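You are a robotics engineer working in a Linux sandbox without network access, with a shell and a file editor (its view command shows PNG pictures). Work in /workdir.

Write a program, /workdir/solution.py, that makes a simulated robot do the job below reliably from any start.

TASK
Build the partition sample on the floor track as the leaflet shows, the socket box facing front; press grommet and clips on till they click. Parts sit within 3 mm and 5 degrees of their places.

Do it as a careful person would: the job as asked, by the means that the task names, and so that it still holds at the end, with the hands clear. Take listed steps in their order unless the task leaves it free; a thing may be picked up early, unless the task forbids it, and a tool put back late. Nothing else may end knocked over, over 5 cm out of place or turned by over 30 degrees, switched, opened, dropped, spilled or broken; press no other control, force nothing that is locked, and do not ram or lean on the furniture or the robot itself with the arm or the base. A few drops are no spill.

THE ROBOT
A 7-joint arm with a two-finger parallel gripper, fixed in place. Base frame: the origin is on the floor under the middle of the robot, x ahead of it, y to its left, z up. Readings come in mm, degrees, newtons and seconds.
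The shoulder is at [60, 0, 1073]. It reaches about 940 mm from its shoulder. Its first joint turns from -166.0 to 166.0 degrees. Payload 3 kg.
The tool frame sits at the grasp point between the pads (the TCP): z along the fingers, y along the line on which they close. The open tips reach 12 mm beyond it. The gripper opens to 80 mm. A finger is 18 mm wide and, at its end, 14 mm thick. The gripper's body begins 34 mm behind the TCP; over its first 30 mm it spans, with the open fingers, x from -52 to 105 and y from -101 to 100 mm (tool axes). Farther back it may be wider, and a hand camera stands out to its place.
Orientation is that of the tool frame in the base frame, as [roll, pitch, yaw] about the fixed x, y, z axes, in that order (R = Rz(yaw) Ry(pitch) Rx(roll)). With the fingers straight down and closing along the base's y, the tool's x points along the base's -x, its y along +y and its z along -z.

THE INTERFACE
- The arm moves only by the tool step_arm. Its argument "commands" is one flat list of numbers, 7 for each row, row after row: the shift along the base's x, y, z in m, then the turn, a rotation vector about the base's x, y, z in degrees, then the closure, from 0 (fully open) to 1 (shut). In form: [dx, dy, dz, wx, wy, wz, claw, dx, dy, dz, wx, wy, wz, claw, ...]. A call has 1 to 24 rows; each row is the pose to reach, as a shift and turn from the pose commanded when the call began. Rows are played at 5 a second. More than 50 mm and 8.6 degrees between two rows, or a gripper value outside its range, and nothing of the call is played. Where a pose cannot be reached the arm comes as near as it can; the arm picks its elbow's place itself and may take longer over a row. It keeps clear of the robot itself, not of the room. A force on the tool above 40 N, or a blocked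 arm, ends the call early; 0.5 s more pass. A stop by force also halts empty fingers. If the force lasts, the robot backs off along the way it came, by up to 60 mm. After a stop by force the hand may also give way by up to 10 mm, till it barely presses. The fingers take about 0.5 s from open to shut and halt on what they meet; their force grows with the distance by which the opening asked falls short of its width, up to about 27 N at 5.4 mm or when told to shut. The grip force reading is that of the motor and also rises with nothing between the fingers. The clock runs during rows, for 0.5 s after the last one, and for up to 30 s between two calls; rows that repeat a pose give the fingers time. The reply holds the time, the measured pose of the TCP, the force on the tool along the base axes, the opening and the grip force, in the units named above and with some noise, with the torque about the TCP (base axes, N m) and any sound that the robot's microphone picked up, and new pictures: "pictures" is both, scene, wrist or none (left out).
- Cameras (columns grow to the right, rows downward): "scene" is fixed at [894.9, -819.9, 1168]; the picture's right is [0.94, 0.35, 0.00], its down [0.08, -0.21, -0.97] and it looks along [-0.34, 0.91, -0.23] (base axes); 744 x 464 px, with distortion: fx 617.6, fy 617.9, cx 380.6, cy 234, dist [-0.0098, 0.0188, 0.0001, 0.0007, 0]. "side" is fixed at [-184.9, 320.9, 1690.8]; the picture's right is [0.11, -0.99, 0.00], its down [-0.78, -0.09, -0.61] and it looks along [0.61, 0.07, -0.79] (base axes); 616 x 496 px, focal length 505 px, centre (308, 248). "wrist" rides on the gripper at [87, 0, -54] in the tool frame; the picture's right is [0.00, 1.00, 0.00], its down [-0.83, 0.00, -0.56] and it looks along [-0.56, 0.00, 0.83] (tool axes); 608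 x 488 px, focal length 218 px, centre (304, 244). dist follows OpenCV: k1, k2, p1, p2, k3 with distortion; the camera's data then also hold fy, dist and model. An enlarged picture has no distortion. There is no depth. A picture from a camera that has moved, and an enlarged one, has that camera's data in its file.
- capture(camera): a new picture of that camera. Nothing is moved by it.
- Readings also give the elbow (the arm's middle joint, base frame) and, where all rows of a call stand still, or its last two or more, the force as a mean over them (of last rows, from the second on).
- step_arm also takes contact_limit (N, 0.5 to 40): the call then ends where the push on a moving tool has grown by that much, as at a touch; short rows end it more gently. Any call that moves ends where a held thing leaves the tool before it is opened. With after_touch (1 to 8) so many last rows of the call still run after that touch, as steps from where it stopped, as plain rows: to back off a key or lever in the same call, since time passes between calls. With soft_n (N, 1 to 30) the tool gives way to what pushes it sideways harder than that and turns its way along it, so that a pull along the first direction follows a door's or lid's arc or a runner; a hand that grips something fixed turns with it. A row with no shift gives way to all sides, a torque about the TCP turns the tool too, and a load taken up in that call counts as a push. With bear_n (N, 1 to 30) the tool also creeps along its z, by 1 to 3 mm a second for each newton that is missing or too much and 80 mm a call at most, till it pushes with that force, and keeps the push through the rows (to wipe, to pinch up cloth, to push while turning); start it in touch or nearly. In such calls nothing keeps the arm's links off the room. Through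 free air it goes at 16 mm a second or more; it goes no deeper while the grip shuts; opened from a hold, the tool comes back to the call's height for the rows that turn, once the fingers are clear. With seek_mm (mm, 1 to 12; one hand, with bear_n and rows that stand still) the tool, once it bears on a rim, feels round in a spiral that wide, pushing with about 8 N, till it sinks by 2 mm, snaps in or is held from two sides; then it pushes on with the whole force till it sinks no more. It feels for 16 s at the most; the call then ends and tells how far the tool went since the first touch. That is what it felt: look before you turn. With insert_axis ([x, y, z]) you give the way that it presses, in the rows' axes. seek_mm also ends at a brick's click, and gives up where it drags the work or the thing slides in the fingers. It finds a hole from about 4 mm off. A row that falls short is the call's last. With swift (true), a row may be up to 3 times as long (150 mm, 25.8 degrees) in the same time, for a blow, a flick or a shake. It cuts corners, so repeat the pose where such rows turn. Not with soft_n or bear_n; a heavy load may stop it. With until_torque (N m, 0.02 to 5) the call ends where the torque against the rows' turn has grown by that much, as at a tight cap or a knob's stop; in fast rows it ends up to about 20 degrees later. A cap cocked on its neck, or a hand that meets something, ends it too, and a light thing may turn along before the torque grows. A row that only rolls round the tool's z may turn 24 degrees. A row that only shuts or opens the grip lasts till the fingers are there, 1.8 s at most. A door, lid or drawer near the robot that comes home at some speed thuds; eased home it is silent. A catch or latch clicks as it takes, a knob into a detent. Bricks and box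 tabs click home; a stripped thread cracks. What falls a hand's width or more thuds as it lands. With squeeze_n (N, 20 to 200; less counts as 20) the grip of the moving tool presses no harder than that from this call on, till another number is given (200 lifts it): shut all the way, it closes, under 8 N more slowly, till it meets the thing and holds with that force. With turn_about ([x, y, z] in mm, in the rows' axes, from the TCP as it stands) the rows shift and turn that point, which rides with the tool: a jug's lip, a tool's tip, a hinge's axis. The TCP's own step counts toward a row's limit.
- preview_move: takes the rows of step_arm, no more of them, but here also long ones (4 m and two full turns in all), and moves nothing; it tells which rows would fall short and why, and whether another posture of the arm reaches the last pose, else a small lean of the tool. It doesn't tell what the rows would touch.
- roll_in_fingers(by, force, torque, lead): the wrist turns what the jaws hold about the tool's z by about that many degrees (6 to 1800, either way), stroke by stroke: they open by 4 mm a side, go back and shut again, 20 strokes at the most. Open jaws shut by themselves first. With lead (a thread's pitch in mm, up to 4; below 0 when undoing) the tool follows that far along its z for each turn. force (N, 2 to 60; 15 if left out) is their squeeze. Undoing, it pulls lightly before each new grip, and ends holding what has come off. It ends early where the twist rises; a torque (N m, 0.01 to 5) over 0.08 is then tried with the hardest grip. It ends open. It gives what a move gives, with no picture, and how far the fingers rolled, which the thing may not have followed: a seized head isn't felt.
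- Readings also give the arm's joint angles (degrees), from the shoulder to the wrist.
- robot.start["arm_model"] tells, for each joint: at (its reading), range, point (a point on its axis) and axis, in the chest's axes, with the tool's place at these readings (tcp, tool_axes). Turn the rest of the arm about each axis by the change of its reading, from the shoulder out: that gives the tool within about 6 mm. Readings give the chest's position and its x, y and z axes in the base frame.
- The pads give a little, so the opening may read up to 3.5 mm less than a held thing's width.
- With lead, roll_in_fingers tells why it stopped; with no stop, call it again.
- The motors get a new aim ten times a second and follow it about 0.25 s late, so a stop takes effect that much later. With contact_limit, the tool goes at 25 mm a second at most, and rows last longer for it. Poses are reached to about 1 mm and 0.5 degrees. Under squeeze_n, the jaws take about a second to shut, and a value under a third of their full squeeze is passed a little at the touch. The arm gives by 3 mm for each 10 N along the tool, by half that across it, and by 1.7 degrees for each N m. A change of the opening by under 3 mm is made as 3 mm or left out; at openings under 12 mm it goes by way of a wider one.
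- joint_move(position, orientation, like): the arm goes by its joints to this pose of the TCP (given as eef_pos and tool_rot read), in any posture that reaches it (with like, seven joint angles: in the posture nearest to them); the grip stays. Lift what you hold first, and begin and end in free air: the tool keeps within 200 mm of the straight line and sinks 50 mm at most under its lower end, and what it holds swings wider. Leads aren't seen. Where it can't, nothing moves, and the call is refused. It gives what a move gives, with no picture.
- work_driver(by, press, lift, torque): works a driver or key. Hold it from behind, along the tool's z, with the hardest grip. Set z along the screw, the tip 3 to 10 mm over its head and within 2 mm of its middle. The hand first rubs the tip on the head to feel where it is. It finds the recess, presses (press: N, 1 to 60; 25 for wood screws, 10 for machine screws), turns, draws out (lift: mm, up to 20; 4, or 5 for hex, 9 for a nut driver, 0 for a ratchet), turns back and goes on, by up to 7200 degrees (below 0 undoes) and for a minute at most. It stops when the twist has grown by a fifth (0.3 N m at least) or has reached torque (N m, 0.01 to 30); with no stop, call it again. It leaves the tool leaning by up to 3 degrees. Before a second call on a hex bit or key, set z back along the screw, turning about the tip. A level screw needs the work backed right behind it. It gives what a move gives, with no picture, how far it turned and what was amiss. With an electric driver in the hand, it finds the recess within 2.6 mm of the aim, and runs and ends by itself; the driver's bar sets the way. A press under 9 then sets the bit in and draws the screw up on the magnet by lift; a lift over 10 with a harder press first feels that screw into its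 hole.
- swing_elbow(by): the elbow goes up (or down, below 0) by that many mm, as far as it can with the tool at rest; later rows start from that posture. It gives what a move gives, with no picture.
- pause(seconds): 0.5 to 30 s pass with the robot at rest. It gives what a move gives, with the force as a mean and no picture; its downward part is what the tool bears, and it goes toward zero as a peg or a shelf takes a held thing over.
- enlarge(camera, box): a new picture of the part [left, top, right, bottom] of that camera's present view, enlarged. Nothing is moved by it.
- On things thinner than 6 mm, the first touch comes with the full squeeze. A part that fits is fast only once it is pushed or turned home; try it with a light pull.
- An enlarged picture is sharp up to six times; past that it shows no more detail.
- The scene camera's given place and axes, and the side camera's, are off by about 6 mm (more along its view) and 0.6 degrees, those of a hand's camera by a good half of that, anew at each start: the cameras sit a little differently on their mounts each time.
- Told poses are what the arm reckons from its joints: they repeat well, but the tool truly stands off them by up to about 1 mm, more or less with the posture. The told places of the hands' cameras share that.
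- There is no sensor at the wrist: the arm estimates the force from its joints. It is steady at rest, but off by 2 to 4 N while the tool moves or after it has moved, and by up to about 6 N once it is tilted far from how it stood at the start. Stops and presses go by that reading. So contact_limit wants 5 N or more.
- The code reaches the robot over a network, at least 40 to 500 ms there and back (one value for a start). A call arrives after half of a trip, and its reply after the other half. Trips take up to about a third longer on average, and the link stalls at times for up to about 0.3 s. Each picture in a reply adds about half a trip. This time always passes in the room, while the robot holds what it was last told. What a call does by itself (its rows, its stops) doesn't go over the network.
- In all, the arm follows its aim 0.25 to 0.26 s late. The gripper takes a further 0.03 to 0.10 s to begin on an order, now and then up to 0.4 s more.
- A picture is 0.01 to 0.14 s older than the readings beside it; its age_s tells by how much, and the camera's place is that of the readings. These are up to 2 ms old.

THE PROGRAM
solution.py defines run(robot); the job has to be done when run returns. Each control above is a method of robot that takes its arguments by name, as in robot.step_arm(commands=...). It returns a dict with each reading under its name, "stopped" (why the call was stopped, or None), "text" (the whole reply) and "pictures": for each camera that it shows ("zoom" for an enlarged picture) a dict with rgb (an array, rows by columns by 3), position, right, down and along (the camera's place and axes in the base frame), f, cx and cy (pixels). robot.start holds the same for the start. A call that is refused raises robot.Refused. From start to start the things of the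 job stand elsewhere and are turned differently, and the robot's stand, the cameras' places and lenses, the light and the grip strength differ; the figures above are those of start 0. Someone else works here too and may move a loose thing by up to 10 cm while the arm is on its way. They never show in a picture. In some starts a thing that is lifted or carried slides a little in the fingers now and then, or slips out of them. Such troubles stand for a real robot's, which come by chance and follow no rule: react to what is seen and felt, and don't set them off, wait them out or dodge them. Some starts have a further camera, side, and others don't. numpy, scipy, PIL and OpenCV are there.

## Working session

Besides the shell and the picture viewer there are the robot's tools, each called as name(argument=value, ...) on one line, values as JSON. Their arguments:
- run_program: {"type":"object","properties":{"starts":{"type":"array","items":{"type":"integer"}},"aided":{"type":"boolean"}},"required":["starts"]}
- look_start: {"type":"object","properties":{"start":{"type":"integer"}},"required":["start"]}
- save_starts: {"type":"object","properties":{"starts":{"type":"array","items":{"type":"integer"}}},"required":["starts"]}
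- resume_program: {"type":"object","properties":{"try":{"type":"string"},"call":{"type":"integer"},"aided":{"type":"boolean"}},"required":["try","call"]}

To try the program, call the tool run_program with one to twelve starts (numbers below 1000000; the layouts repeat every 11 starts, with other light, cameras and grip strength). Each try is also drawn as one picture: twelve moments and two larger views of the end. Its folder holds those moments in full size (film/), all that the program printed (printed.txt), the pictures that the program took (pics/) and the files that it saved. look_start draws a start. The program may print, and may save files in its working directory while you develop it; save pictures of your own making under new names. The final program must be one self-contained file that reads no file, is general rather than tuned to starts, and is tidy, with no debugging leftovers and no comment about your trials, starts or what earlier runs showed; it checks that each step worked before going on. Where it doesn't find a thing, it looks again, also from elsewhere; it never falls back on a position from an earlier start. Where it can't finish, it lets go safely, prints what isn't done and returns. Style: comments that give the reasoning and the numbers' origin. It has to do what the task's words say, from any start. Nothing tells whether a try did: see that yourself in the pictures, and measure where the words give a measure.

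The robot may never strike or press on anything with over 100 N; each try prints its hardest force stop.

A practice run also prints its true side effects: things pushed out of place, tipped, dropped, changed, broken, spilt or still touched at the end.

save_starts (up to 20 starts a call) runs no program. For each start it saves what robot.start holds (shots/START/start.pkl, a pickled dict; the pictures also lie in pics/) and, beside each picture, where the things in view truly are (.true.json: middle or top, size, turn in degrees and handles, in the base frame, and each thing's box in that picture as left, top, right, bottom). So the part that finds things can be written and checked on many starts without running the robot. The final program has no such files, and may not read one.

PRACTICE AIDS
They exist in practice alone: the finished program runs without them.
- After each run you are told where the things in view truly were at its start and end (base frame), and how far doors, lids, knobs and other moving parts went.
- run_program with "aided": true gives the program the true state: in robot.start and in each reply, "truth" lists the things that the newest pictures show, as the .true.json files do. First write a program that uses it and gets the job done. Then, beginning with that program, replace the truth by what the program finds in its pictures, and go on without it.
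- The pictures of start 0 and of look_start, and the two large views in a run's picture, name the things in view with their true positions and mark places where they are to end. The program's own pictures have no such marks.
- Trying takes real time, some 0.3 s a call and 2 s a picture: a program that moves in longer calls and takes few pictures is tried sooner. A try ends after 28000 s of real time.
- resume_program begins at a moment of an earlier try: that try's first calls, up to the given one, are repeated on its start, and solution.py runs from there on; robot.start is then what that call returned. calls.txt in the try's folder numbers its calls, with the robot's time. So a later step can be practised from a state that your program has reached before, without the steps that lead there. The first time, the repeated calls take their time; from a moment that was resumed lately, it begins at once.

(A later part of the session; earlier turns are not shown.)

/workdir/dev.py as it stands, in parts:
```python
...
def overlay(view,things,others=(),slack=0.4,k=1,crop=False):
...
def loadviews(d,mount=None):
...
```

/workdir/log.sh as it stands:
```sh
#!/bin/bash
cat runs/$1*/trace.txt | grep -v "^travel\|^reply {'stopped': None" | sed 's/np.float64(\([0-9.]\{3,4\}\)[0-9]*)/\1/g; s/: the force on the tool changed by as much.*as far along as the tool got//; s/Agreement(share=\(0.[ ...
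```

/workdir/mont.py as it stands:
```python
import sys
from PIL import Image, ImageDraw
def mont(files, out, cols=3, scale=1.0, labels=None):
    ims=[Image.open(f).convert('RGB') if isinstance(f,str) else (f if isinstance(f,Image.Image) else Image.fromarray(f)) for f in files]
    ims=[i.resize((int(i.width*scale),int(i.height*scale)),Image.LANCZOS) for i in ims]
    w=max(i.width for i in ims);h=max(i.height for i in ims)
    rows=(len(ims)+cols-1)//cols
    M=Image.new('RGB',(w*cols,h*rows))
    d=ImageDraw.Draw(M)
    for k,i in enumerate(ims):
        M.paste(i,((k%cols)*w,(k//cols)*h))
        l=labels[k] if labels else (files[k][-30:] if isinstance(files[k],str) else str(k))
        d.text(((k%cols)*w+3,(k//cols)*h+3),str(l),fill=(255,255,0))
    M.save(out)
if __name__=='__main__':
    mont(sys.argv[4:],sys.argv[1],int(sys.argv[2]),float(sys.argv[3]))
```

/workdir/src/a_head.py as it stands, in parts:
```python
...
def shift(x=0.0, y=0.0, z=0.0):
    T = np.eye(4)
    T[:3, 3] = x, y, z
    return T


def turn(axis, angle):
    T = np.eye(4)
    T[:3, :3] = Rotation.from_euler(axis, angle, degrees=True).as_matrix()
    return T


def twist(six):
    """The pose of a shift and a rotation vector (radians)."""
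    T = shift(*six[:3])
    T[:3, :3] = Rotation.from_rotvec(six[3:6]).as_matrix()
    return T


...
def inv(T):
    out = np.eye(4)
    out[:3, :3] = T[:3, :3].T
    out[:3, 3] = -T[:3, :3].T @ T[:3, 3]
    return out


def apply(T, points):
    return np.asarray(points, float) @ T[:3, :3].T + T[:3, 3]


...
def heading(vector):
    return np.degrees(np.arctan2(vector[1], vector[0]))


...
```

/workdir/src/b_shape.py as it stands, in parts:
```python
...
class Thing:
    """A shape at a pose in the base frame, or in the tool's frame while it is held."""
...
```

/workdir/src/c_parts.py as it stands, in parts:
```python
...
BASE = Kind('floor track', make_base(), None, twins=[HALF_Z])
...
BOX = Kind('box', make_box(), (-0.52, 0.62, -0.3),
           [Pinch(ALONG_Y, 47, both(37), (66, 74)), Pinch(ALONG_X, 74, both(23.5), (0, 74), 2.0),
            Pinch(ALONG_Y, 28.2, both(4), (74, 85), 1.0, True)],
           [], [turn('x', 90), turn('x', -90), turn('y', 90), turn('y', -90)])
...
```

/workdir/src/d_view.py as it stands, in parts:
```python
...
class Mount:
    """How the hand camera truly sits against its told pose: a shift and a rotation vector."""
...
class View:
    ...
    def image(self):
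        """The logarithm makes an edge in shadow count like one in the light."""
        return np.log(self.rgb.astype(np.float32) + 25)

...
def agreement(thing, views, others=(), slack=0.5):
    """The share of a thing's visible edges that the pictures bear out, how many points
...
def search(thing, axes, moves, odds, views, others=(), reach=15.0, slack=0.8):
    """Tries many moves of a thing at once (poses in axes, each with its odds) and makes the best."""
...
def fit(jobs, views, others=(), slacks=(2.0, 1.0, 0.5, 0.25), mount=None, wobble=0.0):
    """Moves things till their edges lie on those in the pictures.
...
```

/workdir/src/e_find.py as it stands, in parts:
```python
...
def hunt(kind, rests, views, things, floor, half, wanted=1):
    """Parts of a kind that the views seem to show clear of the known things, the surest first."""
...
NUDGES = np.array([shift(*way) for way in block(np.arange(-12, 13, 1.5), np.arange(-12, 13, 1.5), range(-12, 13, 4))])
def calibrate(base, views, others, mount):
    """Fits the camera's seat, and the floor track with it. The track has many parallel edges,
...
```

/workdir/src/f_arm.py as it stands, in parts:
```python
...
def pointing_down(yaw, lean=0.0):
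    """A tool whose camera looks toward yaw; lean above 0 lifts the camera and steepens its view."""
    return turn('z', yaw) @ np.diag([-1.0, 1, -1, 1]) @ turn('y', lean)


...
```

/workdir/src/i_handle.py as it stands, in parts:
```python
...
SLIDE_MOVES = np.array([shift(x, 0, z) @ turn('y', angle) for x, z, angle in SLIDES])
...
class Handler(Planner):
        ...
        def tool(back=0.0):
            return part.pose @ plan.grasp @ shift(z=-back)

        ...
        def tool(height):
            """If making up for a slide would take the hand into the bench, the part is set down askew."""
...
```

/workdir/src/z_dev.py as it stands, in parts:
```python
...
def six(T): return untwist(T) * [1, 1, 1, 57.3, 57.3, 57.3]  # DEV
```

View /workdir/v/a.png

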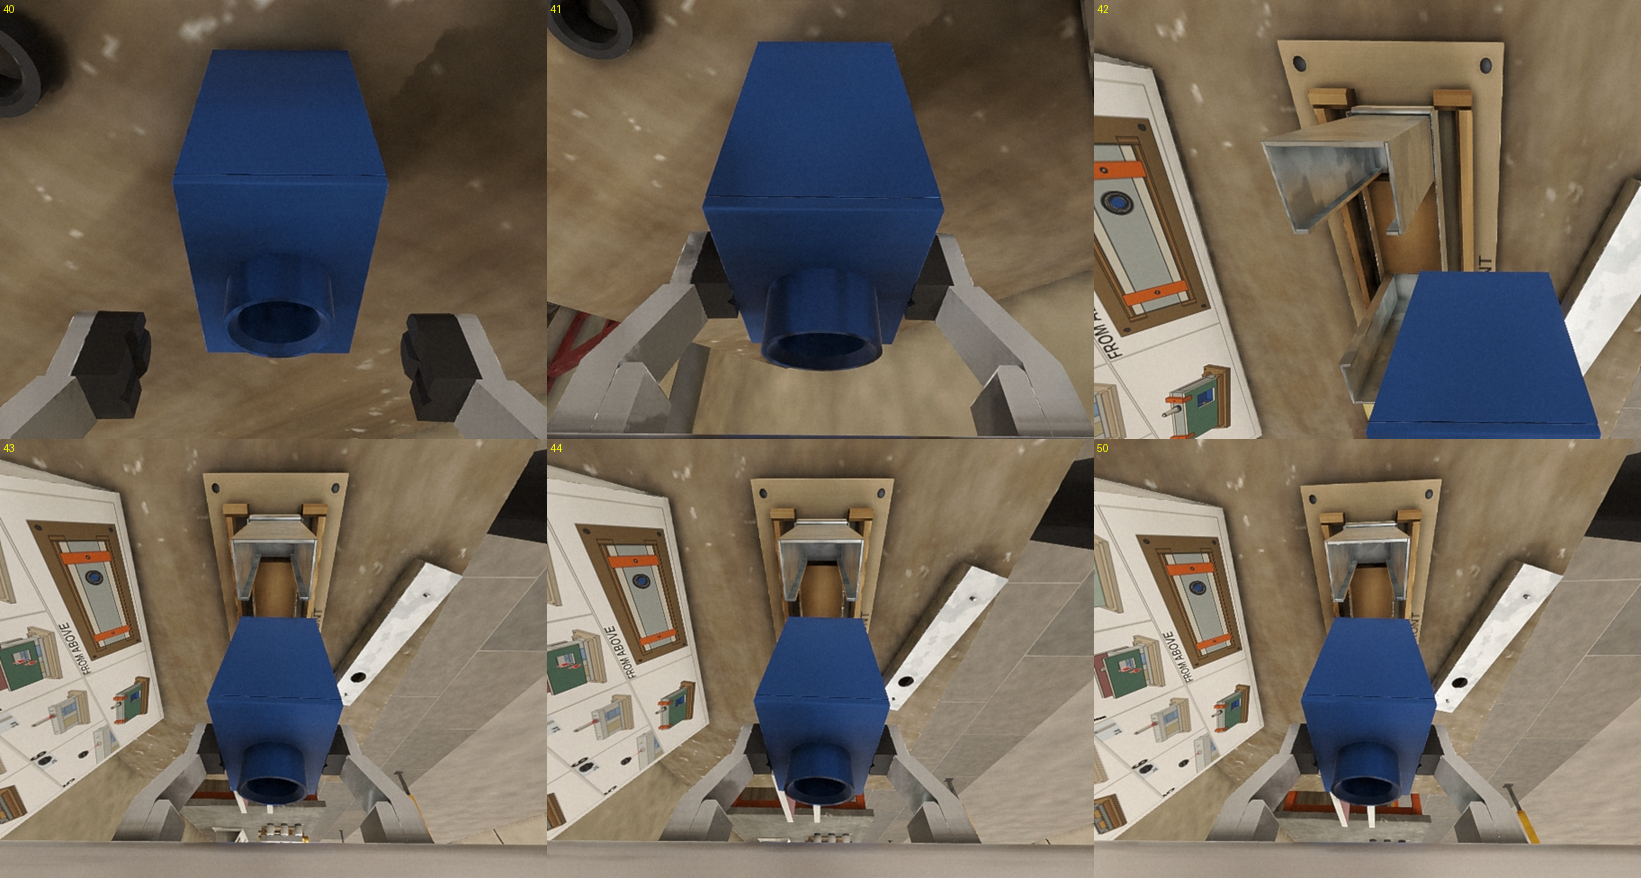

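```bash
cd /workdir; cat > t12.py <<'EOF'
from dev import *
V=loadviews('012_start24')
ims=[]
for n in (41,42,43,44,50):
    v=V[n-1]; best=None
    for flip in (0,180):
      for lean in range(-20,21,5):
        g=shift(0.06,0,70.72)@pointing_down(flip,lean); p=Thing(BOX.shape,inv(g),True)
        search(p,inv(p.pose),SLIDE_MOVES[::7],1,[v])
        fit([(p,inv(p.pose),(3,2,3,3,3,3))],[v],slacks=(2,1,.5,.25))
        a=agreement(p,[v]).share
        if best is None or a>best[0]: best=a,p,flip
    a,p,flip=best
    print(n,'%.2f'%a,flip,six(inv(pointing_down(flip))@inv(p.pose)),'box axes in world',six(turn('z',135)@v.tool@p.pose)[3:])
    ims.append(overlay(v,[p],k=1.5 if n<43 else 3)[(0 if n<43 else 520):(732 if n<43 else 1252),(0 if n<43 else 456):(912 if n<43 else 1368)])
mont(ims,'v/a.png',3,0.7)
EOF
python3 t12.py
```

```text
41 0.77 180 [ -1.54   0.65 -69.63   0.36  -4.99   0.12] box axes in world [  -0.18    0.83 -135.35]
42 0.96 180 [ -1.43  -0.35 -68.32   0.23  -5.22  -0.01] box axes in world [ 0.27 -0.22  0.05]
43 0.74 180 [ -1.33  -0.73 -69.82   2.1   -1.89   0.21] box axes in world [-1.48  3.01 -0.14]
44 0.75 0 [ -1.17  -0.39 -69.88   1.83  -1.77  -0.41] box axes in world [  2.24   2.09 179.21]
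50 0.74 180 [ -1.26  -0.62 -69.73   1.56  -1.3   -0.69] box axes in world [-0.06  1.01 -2.91]
```

View /workdir/v/a.png

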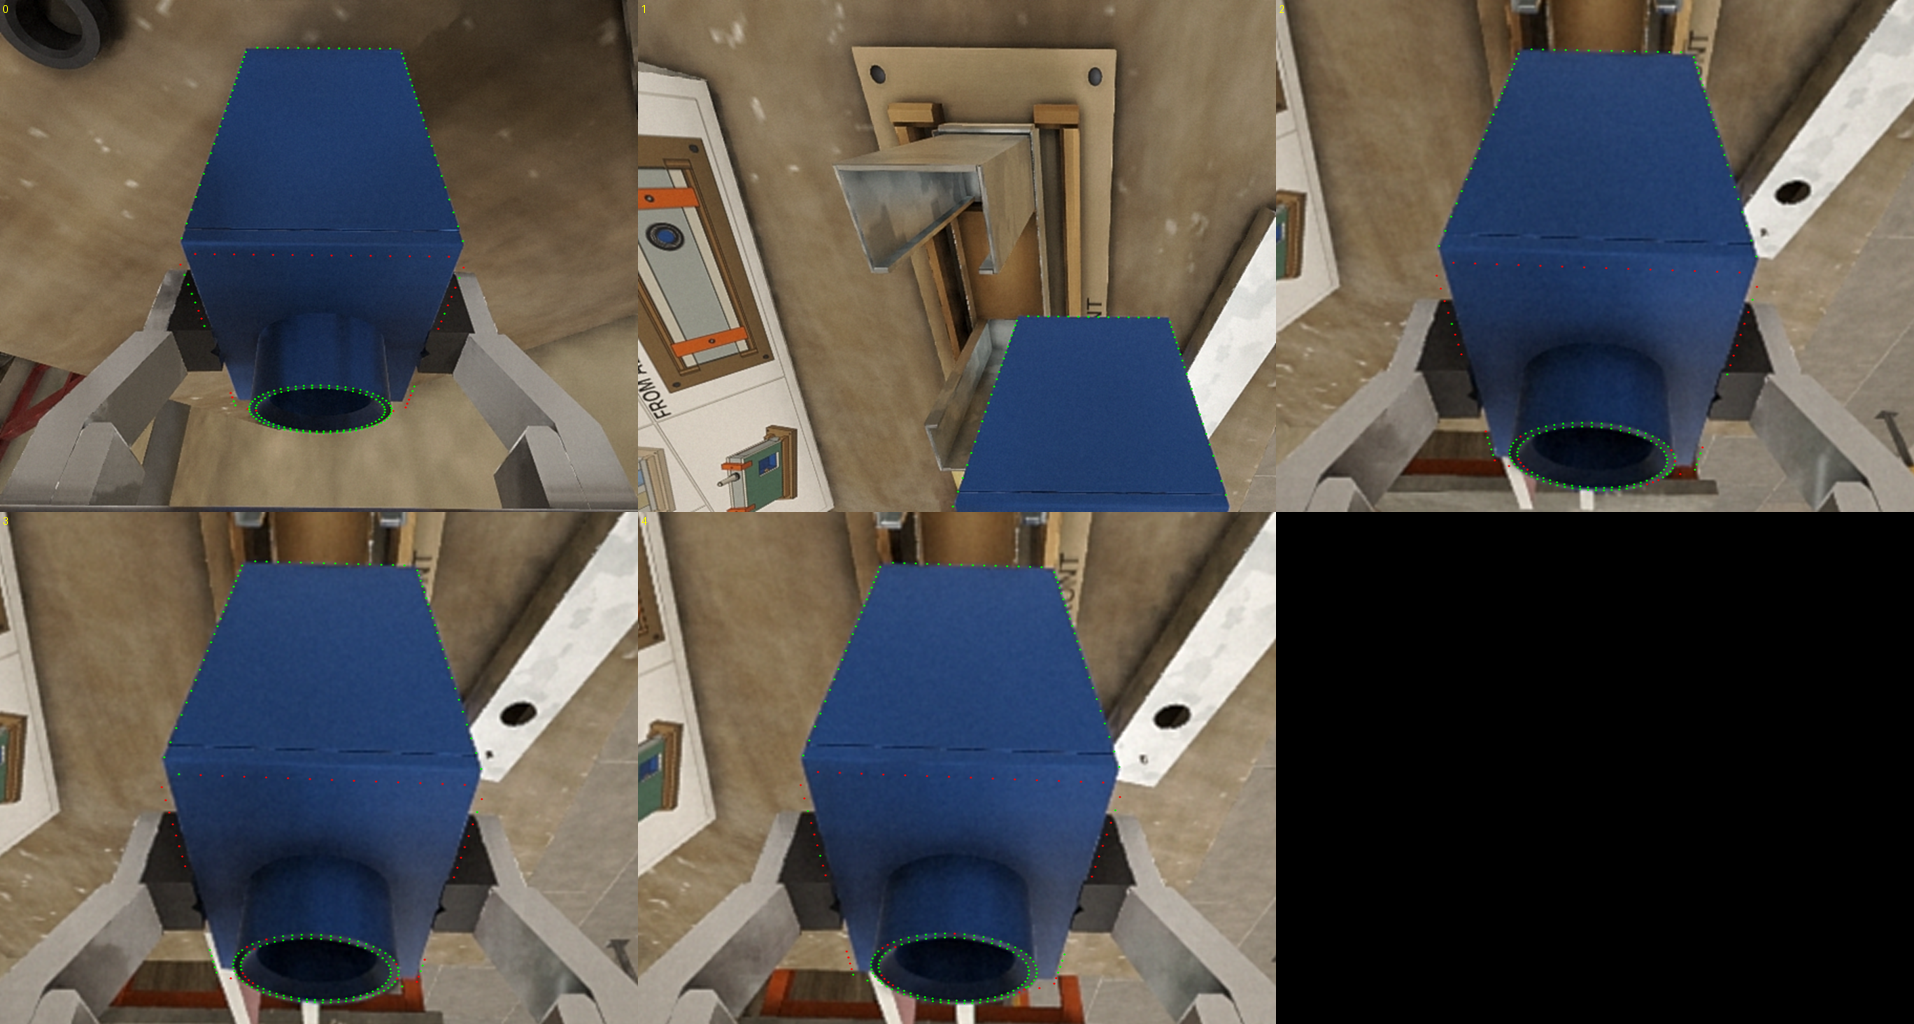

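```bash
cd /workdir; ./log.sh 012_start23 200 | grep -v "^hunt\|^base" | awk '/^front|^calib/ {print} /===== left clip/ {f=1} f' | head -70; echo; ./log.sh 012_start26 200 | grep -v "^hunt\|^base" | awk '/^front|^calib/ {print} /===== pink/ {f=1} f' | head -60
```

```text
front [0.27, 0.03]
calibrated [250.07 529.95 756.52] -0.06870788142056104 [ 2.2 0.66 3.55 -0.22 -0.11 0.09] A(0.82 7240/7240)
===== left clip
detour left clip 2 cost 1.8 10.5 16.0 [-6.99 6.08 25.75]
reply {'out of reach, approached as far as the arm can': 'row 1'}
confirm clip [-0.11 0.1 -0.17 -0.12 -0.15 -0.36] A(0.84 159/159) 0.84 83
confirm clip [0.09 0.2 0.37 0.07 0.11 0.24] A(0.85 156/156) 0.73 84
grip clip 10.5 10.5 34.1 [-0.4 0.7 -2.3] off [-0.67 -0.12 -0.51 -0.52 -0.19 0.34]
hold clip [ 0.16 -0.47 0.71 0.14 0.15 -0.13] 0.89 120 slid [0.14 0.73 0.14] 0.89 85 10.5
hold clip [-0.54 0.16 0.1 0.04 -0.18 0.27] 0.90 120 slid [-0.54 0.1 -0.18] 0.90 86 10.5
set down [-0.08 0.7 0.26 0.15 -0.28 -0.16] None [-0.2 0.5 -1.5]
lies [ 0.19 0.3 -0.17 -0.21 -0. -0. ]
confirm clip [-0.1 -0.04 0.14 0.06 0.17 -0.22] A(0.83 168/168) 0.88 88
detour left clip 1 cost 12.8 4.2 12.0 [-15.12 -42.5 11.56]
confirm clip [-0.04 0.11 -0.03 -0.27 -0. -0.06] A(0.88 235/235) 0.91 89
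confirm clip [-0.5 -0.12 -0.23 -0.32 0.39 0.06] A(0.95 232/232) 0.62 90
reply {'stopped': "stopped in row 7"}
TROUBLE the fingers met something at the clip None
===== left clip
detour left clip 1 cost 12.8 4.2 12.0 [-15.12 -42.5 11.56]
confirm clip [ 0.29 -0.15 -0.07 0.22 -0.09 -0.38] A(0.88 235/235) 0.91 91
confirm clip [-0.39 -0.09 -0.07 -0.34 0.21 0.31] A(0.95 232/232) 0.59 92
reply {'stopped': "stopped in row 7"}
TROUBLE the fingers met something at the clip None
===== left clip
detour left clip 1 cost 12.8 4.2 12.0 [-15.12 -42.5 11.56]
confirm clip [ 0.25 -0.01 -0.01 0.35 -0.29 -0.44] A(0.88 235/235) 0.91 93
confirm clip [-0.29 0.02 -0.14 -0.47 0.36 0.37] A(0.94 232/232) 0.56 94
reply {'stopped': "stopped in row 7"}
TROUBLE the fingers met something at the clip None
===== left clip
detour left clip 1 cost 12.8 4.2 12.0 [-15.12 -42.5 11.56]
confirm clip [ 0.22 1.57 -2.29 0.54 -0.25 -0.08] A(0.79 238/238) 0.82 95
confirm clip [ 0.2 -1.31 -38.45 -0.51 -0.43 -0.05] A(0.29 127/127) 0.15 96
TROUBLE the clip is not where it was None
reply {'out of reach, approached as far as the arm can': "row 19 (row 19: the arm would meet the robot's body; short by 4.0 mm and 6.0 degrees)"}
TROUBLE the arm stopped on its way: out of reach None
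===== left clip
detour left clip 2 cost 3.2 10.5 12.0 [-13.09 3.51 25.75]
confirm clip [ 0.4 -0.11 0.39 -0.15 -0.7 0.17] A(0.83 238/238) 0.84 99
confirm clip [ 0.09 0.19 0.08 0.14 -0.07 -0.01] A(0.88 162/162) 0.65 100
grip clip 10.5 10.5 34.2 [ 0.5 -0.3 -1.7] off [-0.53 -0.01 -0.4 -0.04 -0.06 -0.24]
hold clip [0.05 0.09 0.35 0.06 0.15 0.11] 0.91 89 slid [0.05 0.35 0.15] 0.91 101 10.5
hold clip [ 1.09 -0.35 -0.36 -0.18 -0.21 -0.08] 0.92 90 slid [ 1.39 -1.6 -1.56] 0.94 102 10.5
reply {'stopped': "stopped in row 6"}
TROUBLE the clip met something as it was set down stopped in row 6
===== left clip
TROUBLE the left clip has slid too far in the fingers None
===== left clip
TROUBLE the left clip has slid too far in the fingers None
cpu 160.93352629

front [0.39, 0.05]
calibrated [479.68 552.53 756.6 ] -44.91990509012774 [ 0.33 0.01 -10.04 -0.07 -0.31 0.27] A(0.83 6799/6799)
===== pink board
plan pink board cost 22.2 12.5 12.0 [ 92.88 -0. 136.46]
confirm pink board [ 0.18 0.24 0.09 -0.03 0.18 -0.07] A(0.97 198/198) 0.53 70
confirm pink board [ 0.76 -0.13 0.33 0.01 -0.08 -0.01] A(0.97 171/171) 0.55 71
grip pink board 12.5 12.2 34.2 [-0.4 -0.3 1. ] off [0.54 0.1 0.04 0.23 0.33 0.15]
hold pink board [-0.79 -0.44 -0.16 -0.27 0.12 -0.13] 0.94 82 slid [-0.79 -0.16 0.12] 0.94 72 12.2
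hold pink board [ 0.48 -0. -0.31 0.17 0.27 0.06] 0.89 82 slid [ 0.48 -0.31 0.27] 0.89 74 12.2
down pink board aim [0. 0.] height 13.3 None [ 0.1 -0.2 -0.9] [-0.38 -0.01 -0.13] 12.2 1
 pink board [-0.48 0.5 0.23 -0. 0.04 -0.08] A(0.97 188/198)
offset pink board [-0.43 0.5 0.23] 0.09080887863006713
===== left clip
detour left clip 1 cost 13.2 4.2 12.0 [-15.12 42.5 11.56]
confirm clip [ 0.07 0.02 -0.13 0.24 0.17 0.34] A(0.92 234/234) 0.94 76
confirm clip [-0.63 0.14 0.01 0.24 0.38 -0.21] A(0.95 211/211) 0.87 77
grip clip 4.2 3.3 33.3 [0.5 1.7 1.7] off [ 0.22 0.33 -0.05 0.12 0.15 -0.13]
hold clip [ 0.28 -0.36 -0.07 0.16 -0. 0.25] 0.93 181 slid [ 0.28 -0.07 -0. ] 0.93 78 3.3
hold clip [-0.65 0.84 -0.36 0.25 -0.03 -0.2 ] 0.93 181 slid [-0.65 -0.38 -0.08] 0.92 79 3.3
set down [ 0.12 0.29 0.75 -0.26 -0.27 0.12] None [0.6 0.1 2.8]
lies [-4.08 0.2 -0.47 0. -0. -0.32]
confirm clip [ 0.55 0.12 0.17 0.35 -1.23 -0.04] A(0.92 196/196) 0.96 81
plan left clip cost 2.7 22.0 12.0 [ 0. 0. 31.]
confirm clip [-0.17 -0.11 -0.05 -0.08 0.19 0.09] A(0.96 165/165) 0.97 82
confirm clip [-0.54 0.09 0.19 0.02 0.88 -0.07] A(0.94 163/163) 0.96 83
grip clip 22.0 21.4 20.6 [-0.9 1. 0.2] off [-0.43 -0.5 0.53 0.06 0.02 -0.04]
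hold clip [-0.58 0.07 -0.68 0.02 -0.41 0.01] 0.94 129 slid [-0.56 -0.69 -0.41] 0.94 84 21.4
 head track [-0.41 -0.04 0.01 -0.24 -0.1 -0.09] A(0.89 130/323)
hold clip [-0.05 0.05 -0.12 -0.02 0.11 -0.05] 0.95 129 slid [-0.05 -0.12 0.11] 0.95 86 21.4
 head track [-0.43 0.17 0.01 -0.13 -0.05 -0.13] A(0.87 214/480)
down left clip aim [-0.46 0.46] height 3.6 None [-1.2 0. 0.8] [-0.14 0.04 -0.01] 21.4 1
 left clip [-0.66 0.42 2.54 -0.14 -0. -0.29] A(0.88 163/163)
press left clip over home 3.65 [-1.1 0.3 0.3] None 1
press left clip over home 2.65 [-1.2 0.3 2.9] None 1
press left clip over home 2.65 [-1.7 -0.5 6.2] None 1
press left clip over home 2.65 [-2. -1.3 9.4] None 1
press left clip over home 2.75 [-2.6 -2.4 12.9] None 1
press left clip over home 2.55 [-2.3 -2.6 14.9] None 1
reply {'heard': 'snap'}
press left clip over home 1.45 [-2.3 -3.7 17.1] None 2
 left clip [-1.12 0.77 0.06 -0.05 -0.3 -0.34] A(0.89 187/208)
offset left clip [-1.2 0.78 0.06] 0.45859525431763487
===== right clip
detour right clip 2 cost 1.7 10.5 16.0 [-6.99 6.08 25.75]
confirm clip [ 0.17 -0.17 -0.4 -0.27 -0.19 -0.22] A(0.93 164/164) 0.93 90
confirm clip [-0.13 0.23 0.12 0.2 0.05 0.16] A(0.88 157/157) 0.93 91
grip clip 10.5 10.6 33.9 [-0.1 -0.5 -0.9] off [-0.07 0.26 -0.14 0.12 0.21 0.03]
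hold clip [-0.07 0.24 0.08 -0.21 -0.23 -0.01] 0.89 123 slid [-0.07 0.08 -0.23] 0.89 92 10.6
hold clip [-0.64 -0.47 -0.16 0.12 -0.09 -0.03] 0.89 124 slid [-0.09 -1.85 -1.02] 0.89 93 10.6
set down [-0.12 -0.1 0.31 -0.34 0.1 0.03] None [0. 0.9 2. ]
lies [ 0.11 -0.41 0.27 -0.51 -0. -0. ]
confirm clip [-0.06 0. 0.12 0.07 0.15 -0.09] A(0.85 160/160) 0.91 95
detour right clip 1 cost 12.8 4.2 12.0 [-15.12 -42.5 11.56]
confirm clip [-0.01 0.29 -0.18 -0.31 -0.31 -0.26] A(0.92 234/234) 0.93 96
confirm clip [-0.95 -0.23 -0.14 -0.21 0.67 0.21] A(0.96 209/209) 0.72 97
grip clip 4.2 3.3 33.9 [-1.3 0.2 0.4] off [-0.76 0.35 0.01 -0.05 0.32 -0.19]
hold clip [ 0.93 -0.43 -0.27 -0.18 -0.16 -0.08] 0.95 189 slid [-0.6 3.88 7.15] 0.94 98 3.3
hold clip [ 0.05 1.08 -0.18 -0.64 -0.35 -0.31] 0.93 203 slid [-2.31 4.76 6.48] 0.92 99 3.3
set down [-0.11 -0.75 0.66 -0.28 0.11 0.16] None [-1.4 0.9 4.5]
lies [-5.31 -0.76 -0.12 -0. -0. -0.22]
```

```bash
cd /workdir; ./log.sh 012_start26 200 | grep -v "^hunt\|^base" | tail -26 | head -12; cat > t13.py <<'EOF'
from dev import *
import dev
dev.trace=lambda *a: None
def prep(d):
    mount=Mount(); V=loadviews(d,mount)[:13]; n=int(d.split('start')[1])
    mount.tint=np.median(np.vstack([v.image[::8,::8].reshape(-1,3) for v in V[:7]]),axis=0)
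    return V,mount,n
if __name__=='__main__':
    V,mount,n=prep('012_start25')
    base=hunt(BASE,[shift(z=18)],V[:1],[],shift(410,480,740),(200,200))[0]
    print(base.pose[:3,3],heading(base.pose[:3,0]))
    for S in (V[:7],V):
        calibrate(base,S,[],mount); print('cal',base.pose[:3,3],heading(base.pose[:3,0]),six(twist(mount.six)),agreement(base,S))
        for v in S: print('  ',v.number,v.nudge,'%.2f %d'%agreement(base,[v])[:2])
EOF
python3 t13.py
```

```text
hold clip [ 0.93 -0.43 -0.27 -0.18 -0.16 -0.08] 0.95 189 slid [-0.6 3.88 7.15] 0.94 98 3.3
hold clip [ 0.05 1.08 -0.18 -0.64 -0.35 -0.31] 0.93 203 slid [-2.31 4.76 6.48] 0.92 99 3.3
set down [-0.11 -0.75 0.66 -0.28 0.11 0.16] None [-1.4 0.9 4.5]
lies [-5.31 -0.76 -0.12 -0. -0. -0.22]
confirm clip [ 0.29 -0.06 0.09 -0.11 -0.68 0.02] A(0.93 196/196) 0.96 101
plan right clip cost 4.0 22.0 12.0 [ 0. 20.41 31. ]
confirm clip [-0.01 -0.03 -0.09 0.36 0.36 0.12] A(0.96 165/165) 0.96 102
confirm clip [-0.29 -0.49 -0.08 -0.13 0.18 -0.09] A(0.94 163/163) 0.97 103
grip clip 22.0 21.4 20.6 [-0.5 -0.4 0.5] off [ 0.18 0.01 0.05 -0.16 0.09 -0.26]
hold clip [ 0.11 -0.11 -0.46 0.17 -0.66 0.38] 0.94 111 slid [ 0.11 -0.46 -0.66] 0.94 104 21.4
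TROUBLE the right clip has slid too far in the fingers None
===== right clip
[403.23 485.5  756.46] -44.845660778954944
cal [412.45 481.76 757.12] -44.95223199636604 [-5.24  0.38  0.86  0.   -0.52 -0.04] Agreement(share=0.6553570893124643, count=3537, offered=3537)
   1 [ 0.41 -0.08 -0.08] 0.67 611
   2 [ 0.32 -0.64  0.63] 0.53 462
   3 [ 0.43 -0.58 -0.2 ] 0.63 528
   4 [ 0.25 -0.22 -0.18] 0.72 614
   5 [ 0.11  0.44 -0.68] 0.63 609
   6 [-0.91  0.53 -0.  ] 0.72 507
   7 [-0.62  0.54  0.52] 0.70 206
cal [410.17 481.31 755.14] -44.527028409098136 [-4.63 -1.64  1.99 -0.03 -0.31 -0.41] Agreement(share=0.6890678120896272, count=7067, offered=7067)
   1 [-0.43 -1.01 -0.36] 0.67 611
   2 [4.31 5.53 3.15] 0.39 449
   3 [-0.82 -2.99 -0.82] 0.62 527
   4 [-0.81 -1.07 -0.21] 0.71 614
   5 [ 0.27 -0.24 -0.76] 0.63 609
   6 [-0.22  1.4  -0.13] 0.72 507
   7 [1.08 1.27 0.88] 0.69 208
   8 [-1.27 -1.21 -1.16] 0.78 589
   9 [-0.58 -0.11  0.28] 0.72 572
   10 [-1.5  -0.37 -0.39] 0.75 580
   11 [ 0.42 -1.06 -0.22] 0.77 577
   12 [-0.25  0.07 -0.23] 0.69 614
   13 [-0.19 -0.2  -0.02] 0.73 610
```

```bash
cd /workdir; cat > t14.py <<'EOF'
from t13 import *
V,mount,n=prep('012_start25')
B=shift(410.2,481.0,758)@turn('z',-45)
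for v in V:
    best=None
    for yaw in (0,):
        b=Thing(BASE.shape,B@turn('z',yaw))
        search(b,np.eye(4),NUDGES,1,[v],[],16,1.2)
        fit([(b,np.eye(4),(3,3,3,.5,.5,.5))],[v],[],(1.5,1,.7,.5,.25))
        a=agreement(b,[v])
        print(v.number,six(inv(B)@b.pose),'%.2f %d'%a[:2],'cam',six(inv(v.camera)@B@inv(b.pose)@v.camera), 'tool',apply(inv(B),v.tool[:3,3]).round())
base=Thing(BASE.shape,B)
fit([(base,np.eye(4),(.3,.3,.3,.005,.005,.02))],V,[],(8,6,4,3,2,1,.5,.25),mount,.3)
print(base.pose[:3,3],heading(base.pose[:3,0]),six(twist(mount.six)),agreement(base,V))
for v in V: print('  ',v.number,v.nudge,'%.2f %d'%agreement(base,[v])[:2])
mont([overlay(v,[base]) for v in V[:12]],'v/a.png',4,0.8)
EOF
python3 t14.py
```

```text
1 [-7.84 -1.93 -1.26  0.45  0.49  0.33] 0.68 611 cam [-5.01  4.55  0.64  0.6  -0.42  0.1 ] tool [-104.  -97.  380.]
2 [ -2.05  -7.65 -10.6   -0.84  -0.68  -0.37] 0.55 436 cam [ -7.68   8.71 -10.22  -0.84   0.74   0.2 ] tool [-437.  -70.  342.]
3 [-12.9   -8.23  13.95  -0.34   0.44   0.33] 0.62 512 cam [-8.66 -3.55 18.3  -0.34 -0.55  0.03] tool [-266. -127.  359.]
4 [-8.29  1.59 -0.37  0.84  0.66  0.15] 0.73 614 cam [-3.28  4.38  2.35  0.84 -0.66 -0.13] tool [-94.  56. 366.]
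5 [-8.05  0.11  1.95 -0.4   0.28  0.23] 0.64 609 cam [-5.2  -4.44  0.67 -0.4  -0.36  0.03] tool [  79. -126.  359.]
6 [-6.6   0.9   2.3  -0.75  0.36  0.3 ] 0.75 507 cam [-3.75 -7.56 -2.28 -0.74 -0.45  0.13] tool [250.  58. 365.]
7 [-5.94 -1.52  3.44 -0.36  0.01  0.39] 0.71 208 cam [-4.42 -5.94  1.63 -0.37 -0.23  0.31] tool [ 422. -126.  359.]
8 [-7.05 -4.96  0.4  -0.44  0.37  0.48] 0.69 588 cam [-4.07 -0.17  2.71 -0.38 -0.65 -0.07] tool [  18. -110.  232.]
9 [ 0.45  7.26 -0.97  0.31  0.05  0.05] 0.72 574 cam [-5.73 -1.49 -1.1   0.   -0.32  0.02] tool [ 93.  16. 167.]
10 [-4.79  6.81  0.14  0.05  0.26  0.45] 0.77 580 cam [-5.07 -1.63 -0.69 -0.17 -0.48  0.09] tool [-133. -106.  300.]
11 [ 0.47 -6.04 -0.09 -0.3  -0.02  0.44] 0.77 577 cam [-3.06 -0.01 -0.45  0.03 -0.53  0.01] tool [114.  20. 232.]
12 [-0.17 -7.25 -0.42 -0.95 -0.03  0.06] 0.71 614 cam [-0.39 -0.4  -0.41  0.12 -0.95 -0.01] tool [-118.  -16.  324.]
13 [-5.49  4.07 -0.68  0.31  0.56  0.04] 0.75 610 cam [-3.79 -1.36 -0.78  0.09 -0.63 -0.01] tool [ 35.  89. 167.]
[410.55 481.38 757.28] -44.981625268789614 [-3.93 -1.01 -0.09 -0.   -0.54 -0.02] Agreement(share=0.7024716053747562, count=7077, offered=7077)
   1 [0.28 0.54 0.06] 0.67 611
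   2 [ 0.57 -0.4   0.78] 0.52 462
   3 [ 0.51 -0.45  0.02] 0.63 528
   4 [ 0.35 -0.22 -0.21] 0.71 614
   5 [ 0.15  0.35 -0.43] 0.63 609
   6 [-0.81  0.32  0.02] 0.72 507
   7 [-0.6   0.51  0.51] 0.70 206
   8 [-0.05 -0.19 -0.59] 0.81 589
   9 [-0.54  0.13  0.27] 0.72 570
   10 [ 0.22 -0.16  0.19] 0.76 580
   11 [-0.37 -0.28  0.2 ] 0.77 577
   12 [ 0.19 -0.31 -0.13] 0.70 614
   13 [-0.25 -0.22  0.03] 0.75 610
```

View /workdir/v/a.png

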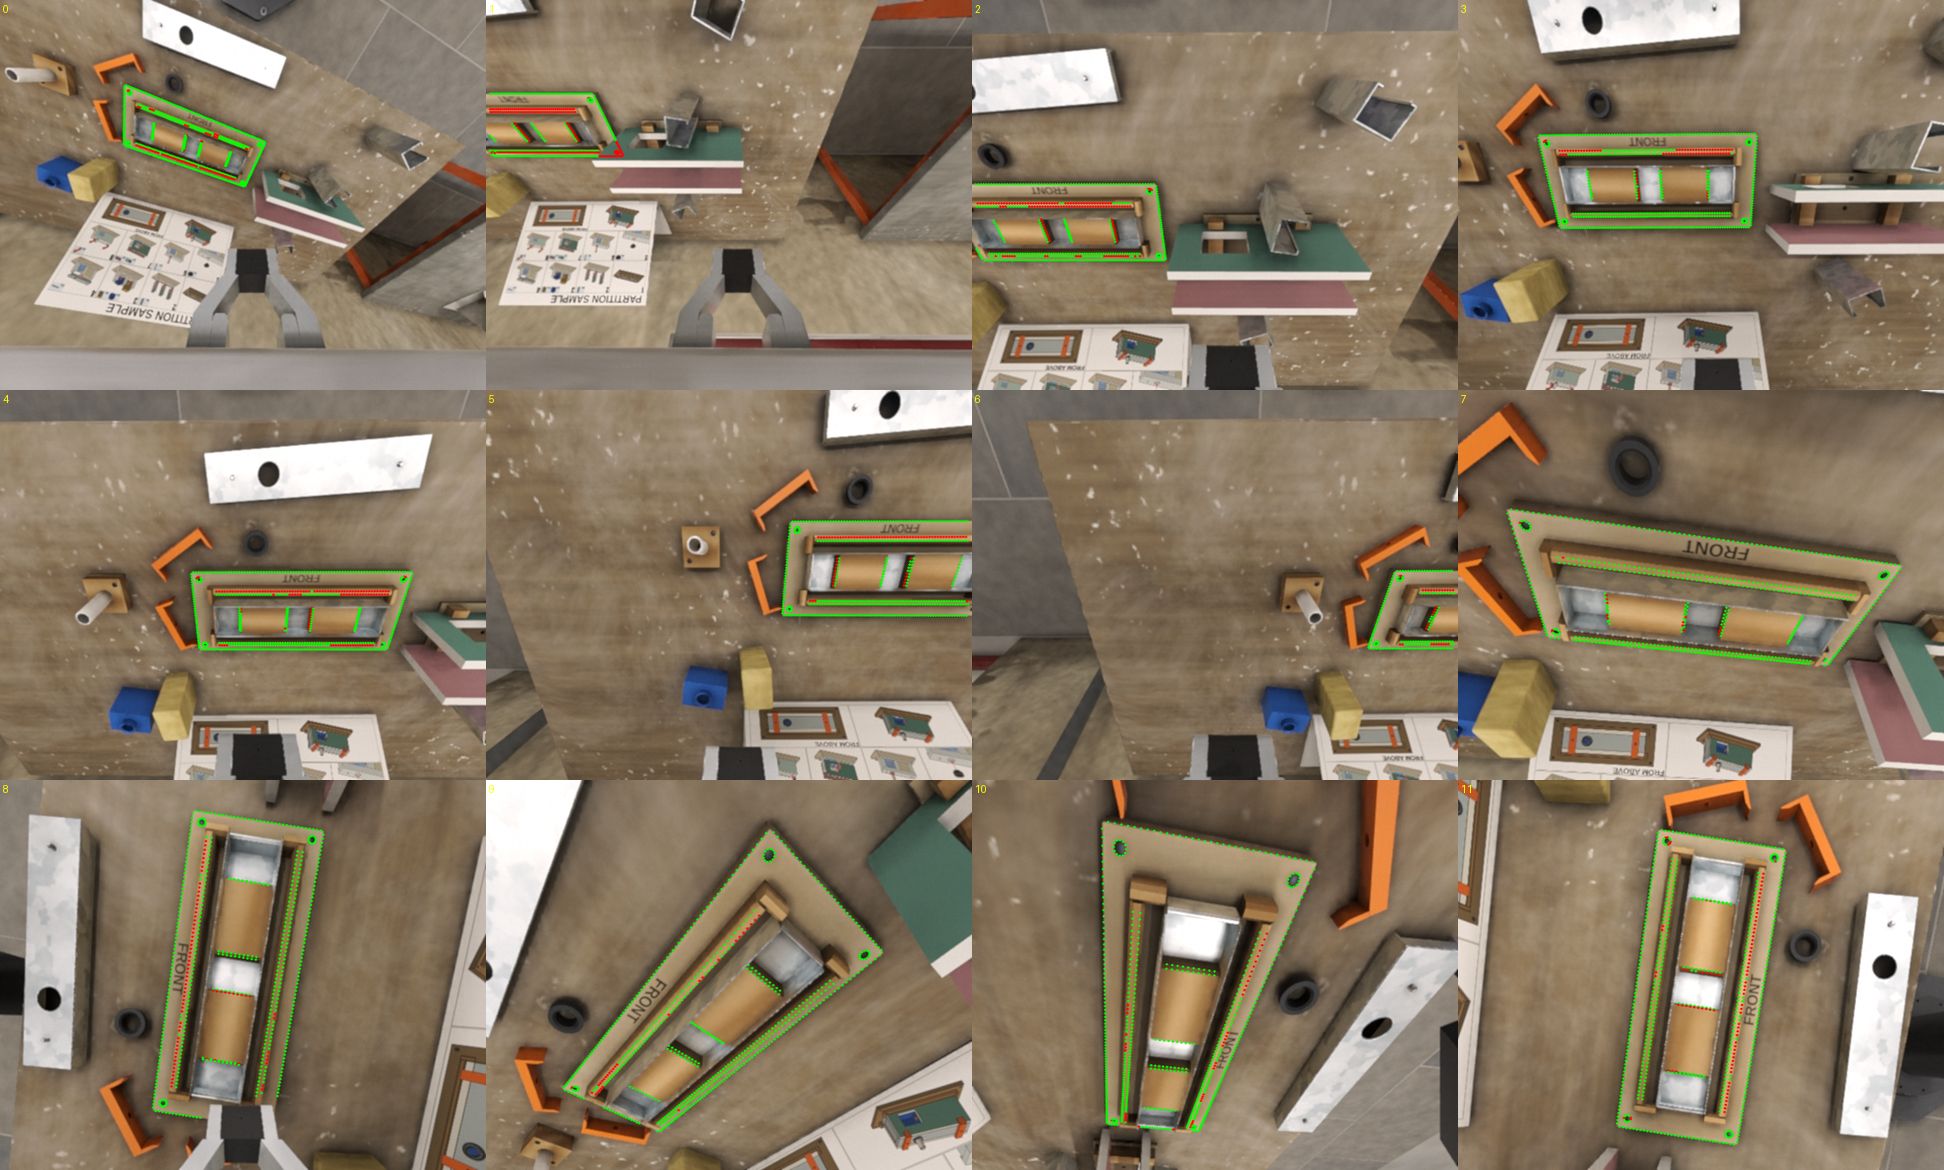

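```bash
cd /workdir; cat > t12.py <<'EOF'
from dev import *
V=loadviews('012_start23')
ims=[V[i-1].rgb for i in (88,89,90,95,96,102)]
for i in (89,90,95,96,102): print(i,V[i-1].tool[:3].round(2).tolist(),V[i-1].width)
mont(ims,'v/a.png',3,0.9)
EOF
python3 t12.py; ls runs/012_start23/film; grep -n "travel" runs/012_start23/trace.txt | tail -14; sed -n 470,500p runs/012_start23/calls.txt | tr '\n' ';'
```

```text
89 [[0.43, 0.87, -0.25, -51.3], [0.75, -0.49, -0.44, 372.3], [-0.5, 0.0, -0.86, 915.4]] 20.5
90 [[0.43, 0.87, -0.25, -51.6], [0.75, -0.49, -0.44, 372.4], [-0.5, 0.0, -0.86, 787.6]] 20.5
95 [[0.42, 0.87, -0.25, -51.6], [0.75, -0.49, -0.45, 372.5], [-0.52, 0.01, -0.86, 916.9]] 20.5
96 [[0.43, 0.87, -0.25, -52.2], [0.75, -0.49, -0.45, 370.4], [-0.51, 0.01, -0.86, 787.8]] 20.5
102 [[-0.01, 1.0, 0.0, -82.4], [1.0, 0.01, -0.06, 386.3], [-0.06, 0.0, -1.0, 802.1]] 10.5
00_0s.png
01_32s.png
02_59s.png
03_147s.png
04_184s.png
05_270s.png
06_335s.png
07_469s.png
08_586s.png
09_802s.png
10_945s.png
11_1064s.png
273:travel 13 14 6 room 25 [  85.5  -10.7  -18.1  132.5   -3.9   58.  -110.5]
275:travel 6 6 6 room 25 [  85.5    8.9  -14.9  109.9    2.5   61.4 -110.1]
285:travel 5 9 7 room 25 [  79.8    4.3  -27.3  140.4    3.2   36.  -178.2]
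290:travel 10 17 10 room 25 [101.5  17.3   7.5 150.   -8.8  13.  -32.7]
296:travel 5 16 1 room 25 [  94.     1.2    5.   141.    20.3   63.9 -154.4]
303:travel 1 3 1 room 25 [  94.1    1.3    4.9  140.7   20.    64.3 -154.6]
310:travel 1 3 1 room 25 [  92.7    1.4    6.4  140.5   19.8   64.6 -154.6]
317:travel 1 3 1 room 25 [  91.3    1.7    7.6  140.2   20.1   65.1 -154.6]
321:travel 1 22 1 room 25 [ 94.3  -0.1  18.3 117.8   0.1  82.4   0.2]
322:travel 1 12 1 room 25 [ 97.9 -28.1   7.8 148.2   4.3  59.7 -70.3]
324:travel 1 20 1 room 25 [163.  -37.4 -41.3 147.  -26.4  65.5  74.7]
328:travel 1 27 1 room 25 [  70.    54.5  -22.    60.7   34.3   72.6 -110. ]
333:travel 7 23 7 room 25 [ 115.7   13.4   -4.7  151.     6.6   18.9 -165.4]
341:travel 1 31 1 room 25 [ 63.1 -25.7   7.3 151.7   5.9  33.9  -4.1]
470 873.8 s step_arm;471 876.0 s step_arm;472 877.2 s step_arm;473 878.4 s pause;474 878.7 s enlarge;475 883.6 s step_arm;476 888.7 s step_arm;477 889.7 s step_arm;478 890.9 s pause;479 891.1 s enlarge;480 896.8 s step_arm;481 898.0 s step_arm;482 899.3 s pause;483 899.5 s enlarge;484 900.6 s step_arm;485 902.8 s step_arm;486 903.9 s step_arm;487 907.3 s step_arm;488 912.4 s step_arm;489 914.0 s step_arm;490 915.2 s pause;491 915.4 s enlarge;492 921.1 s step_arm;493 922.3 s step_arm;494 923.6 s pause;495 923.8 s enlarge;496 924.9 s step_arm;497 927.0 s step_arm;498 928.1 s step_arm;499 931.5 s step_arm;500 936.2 s step_arm;
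```

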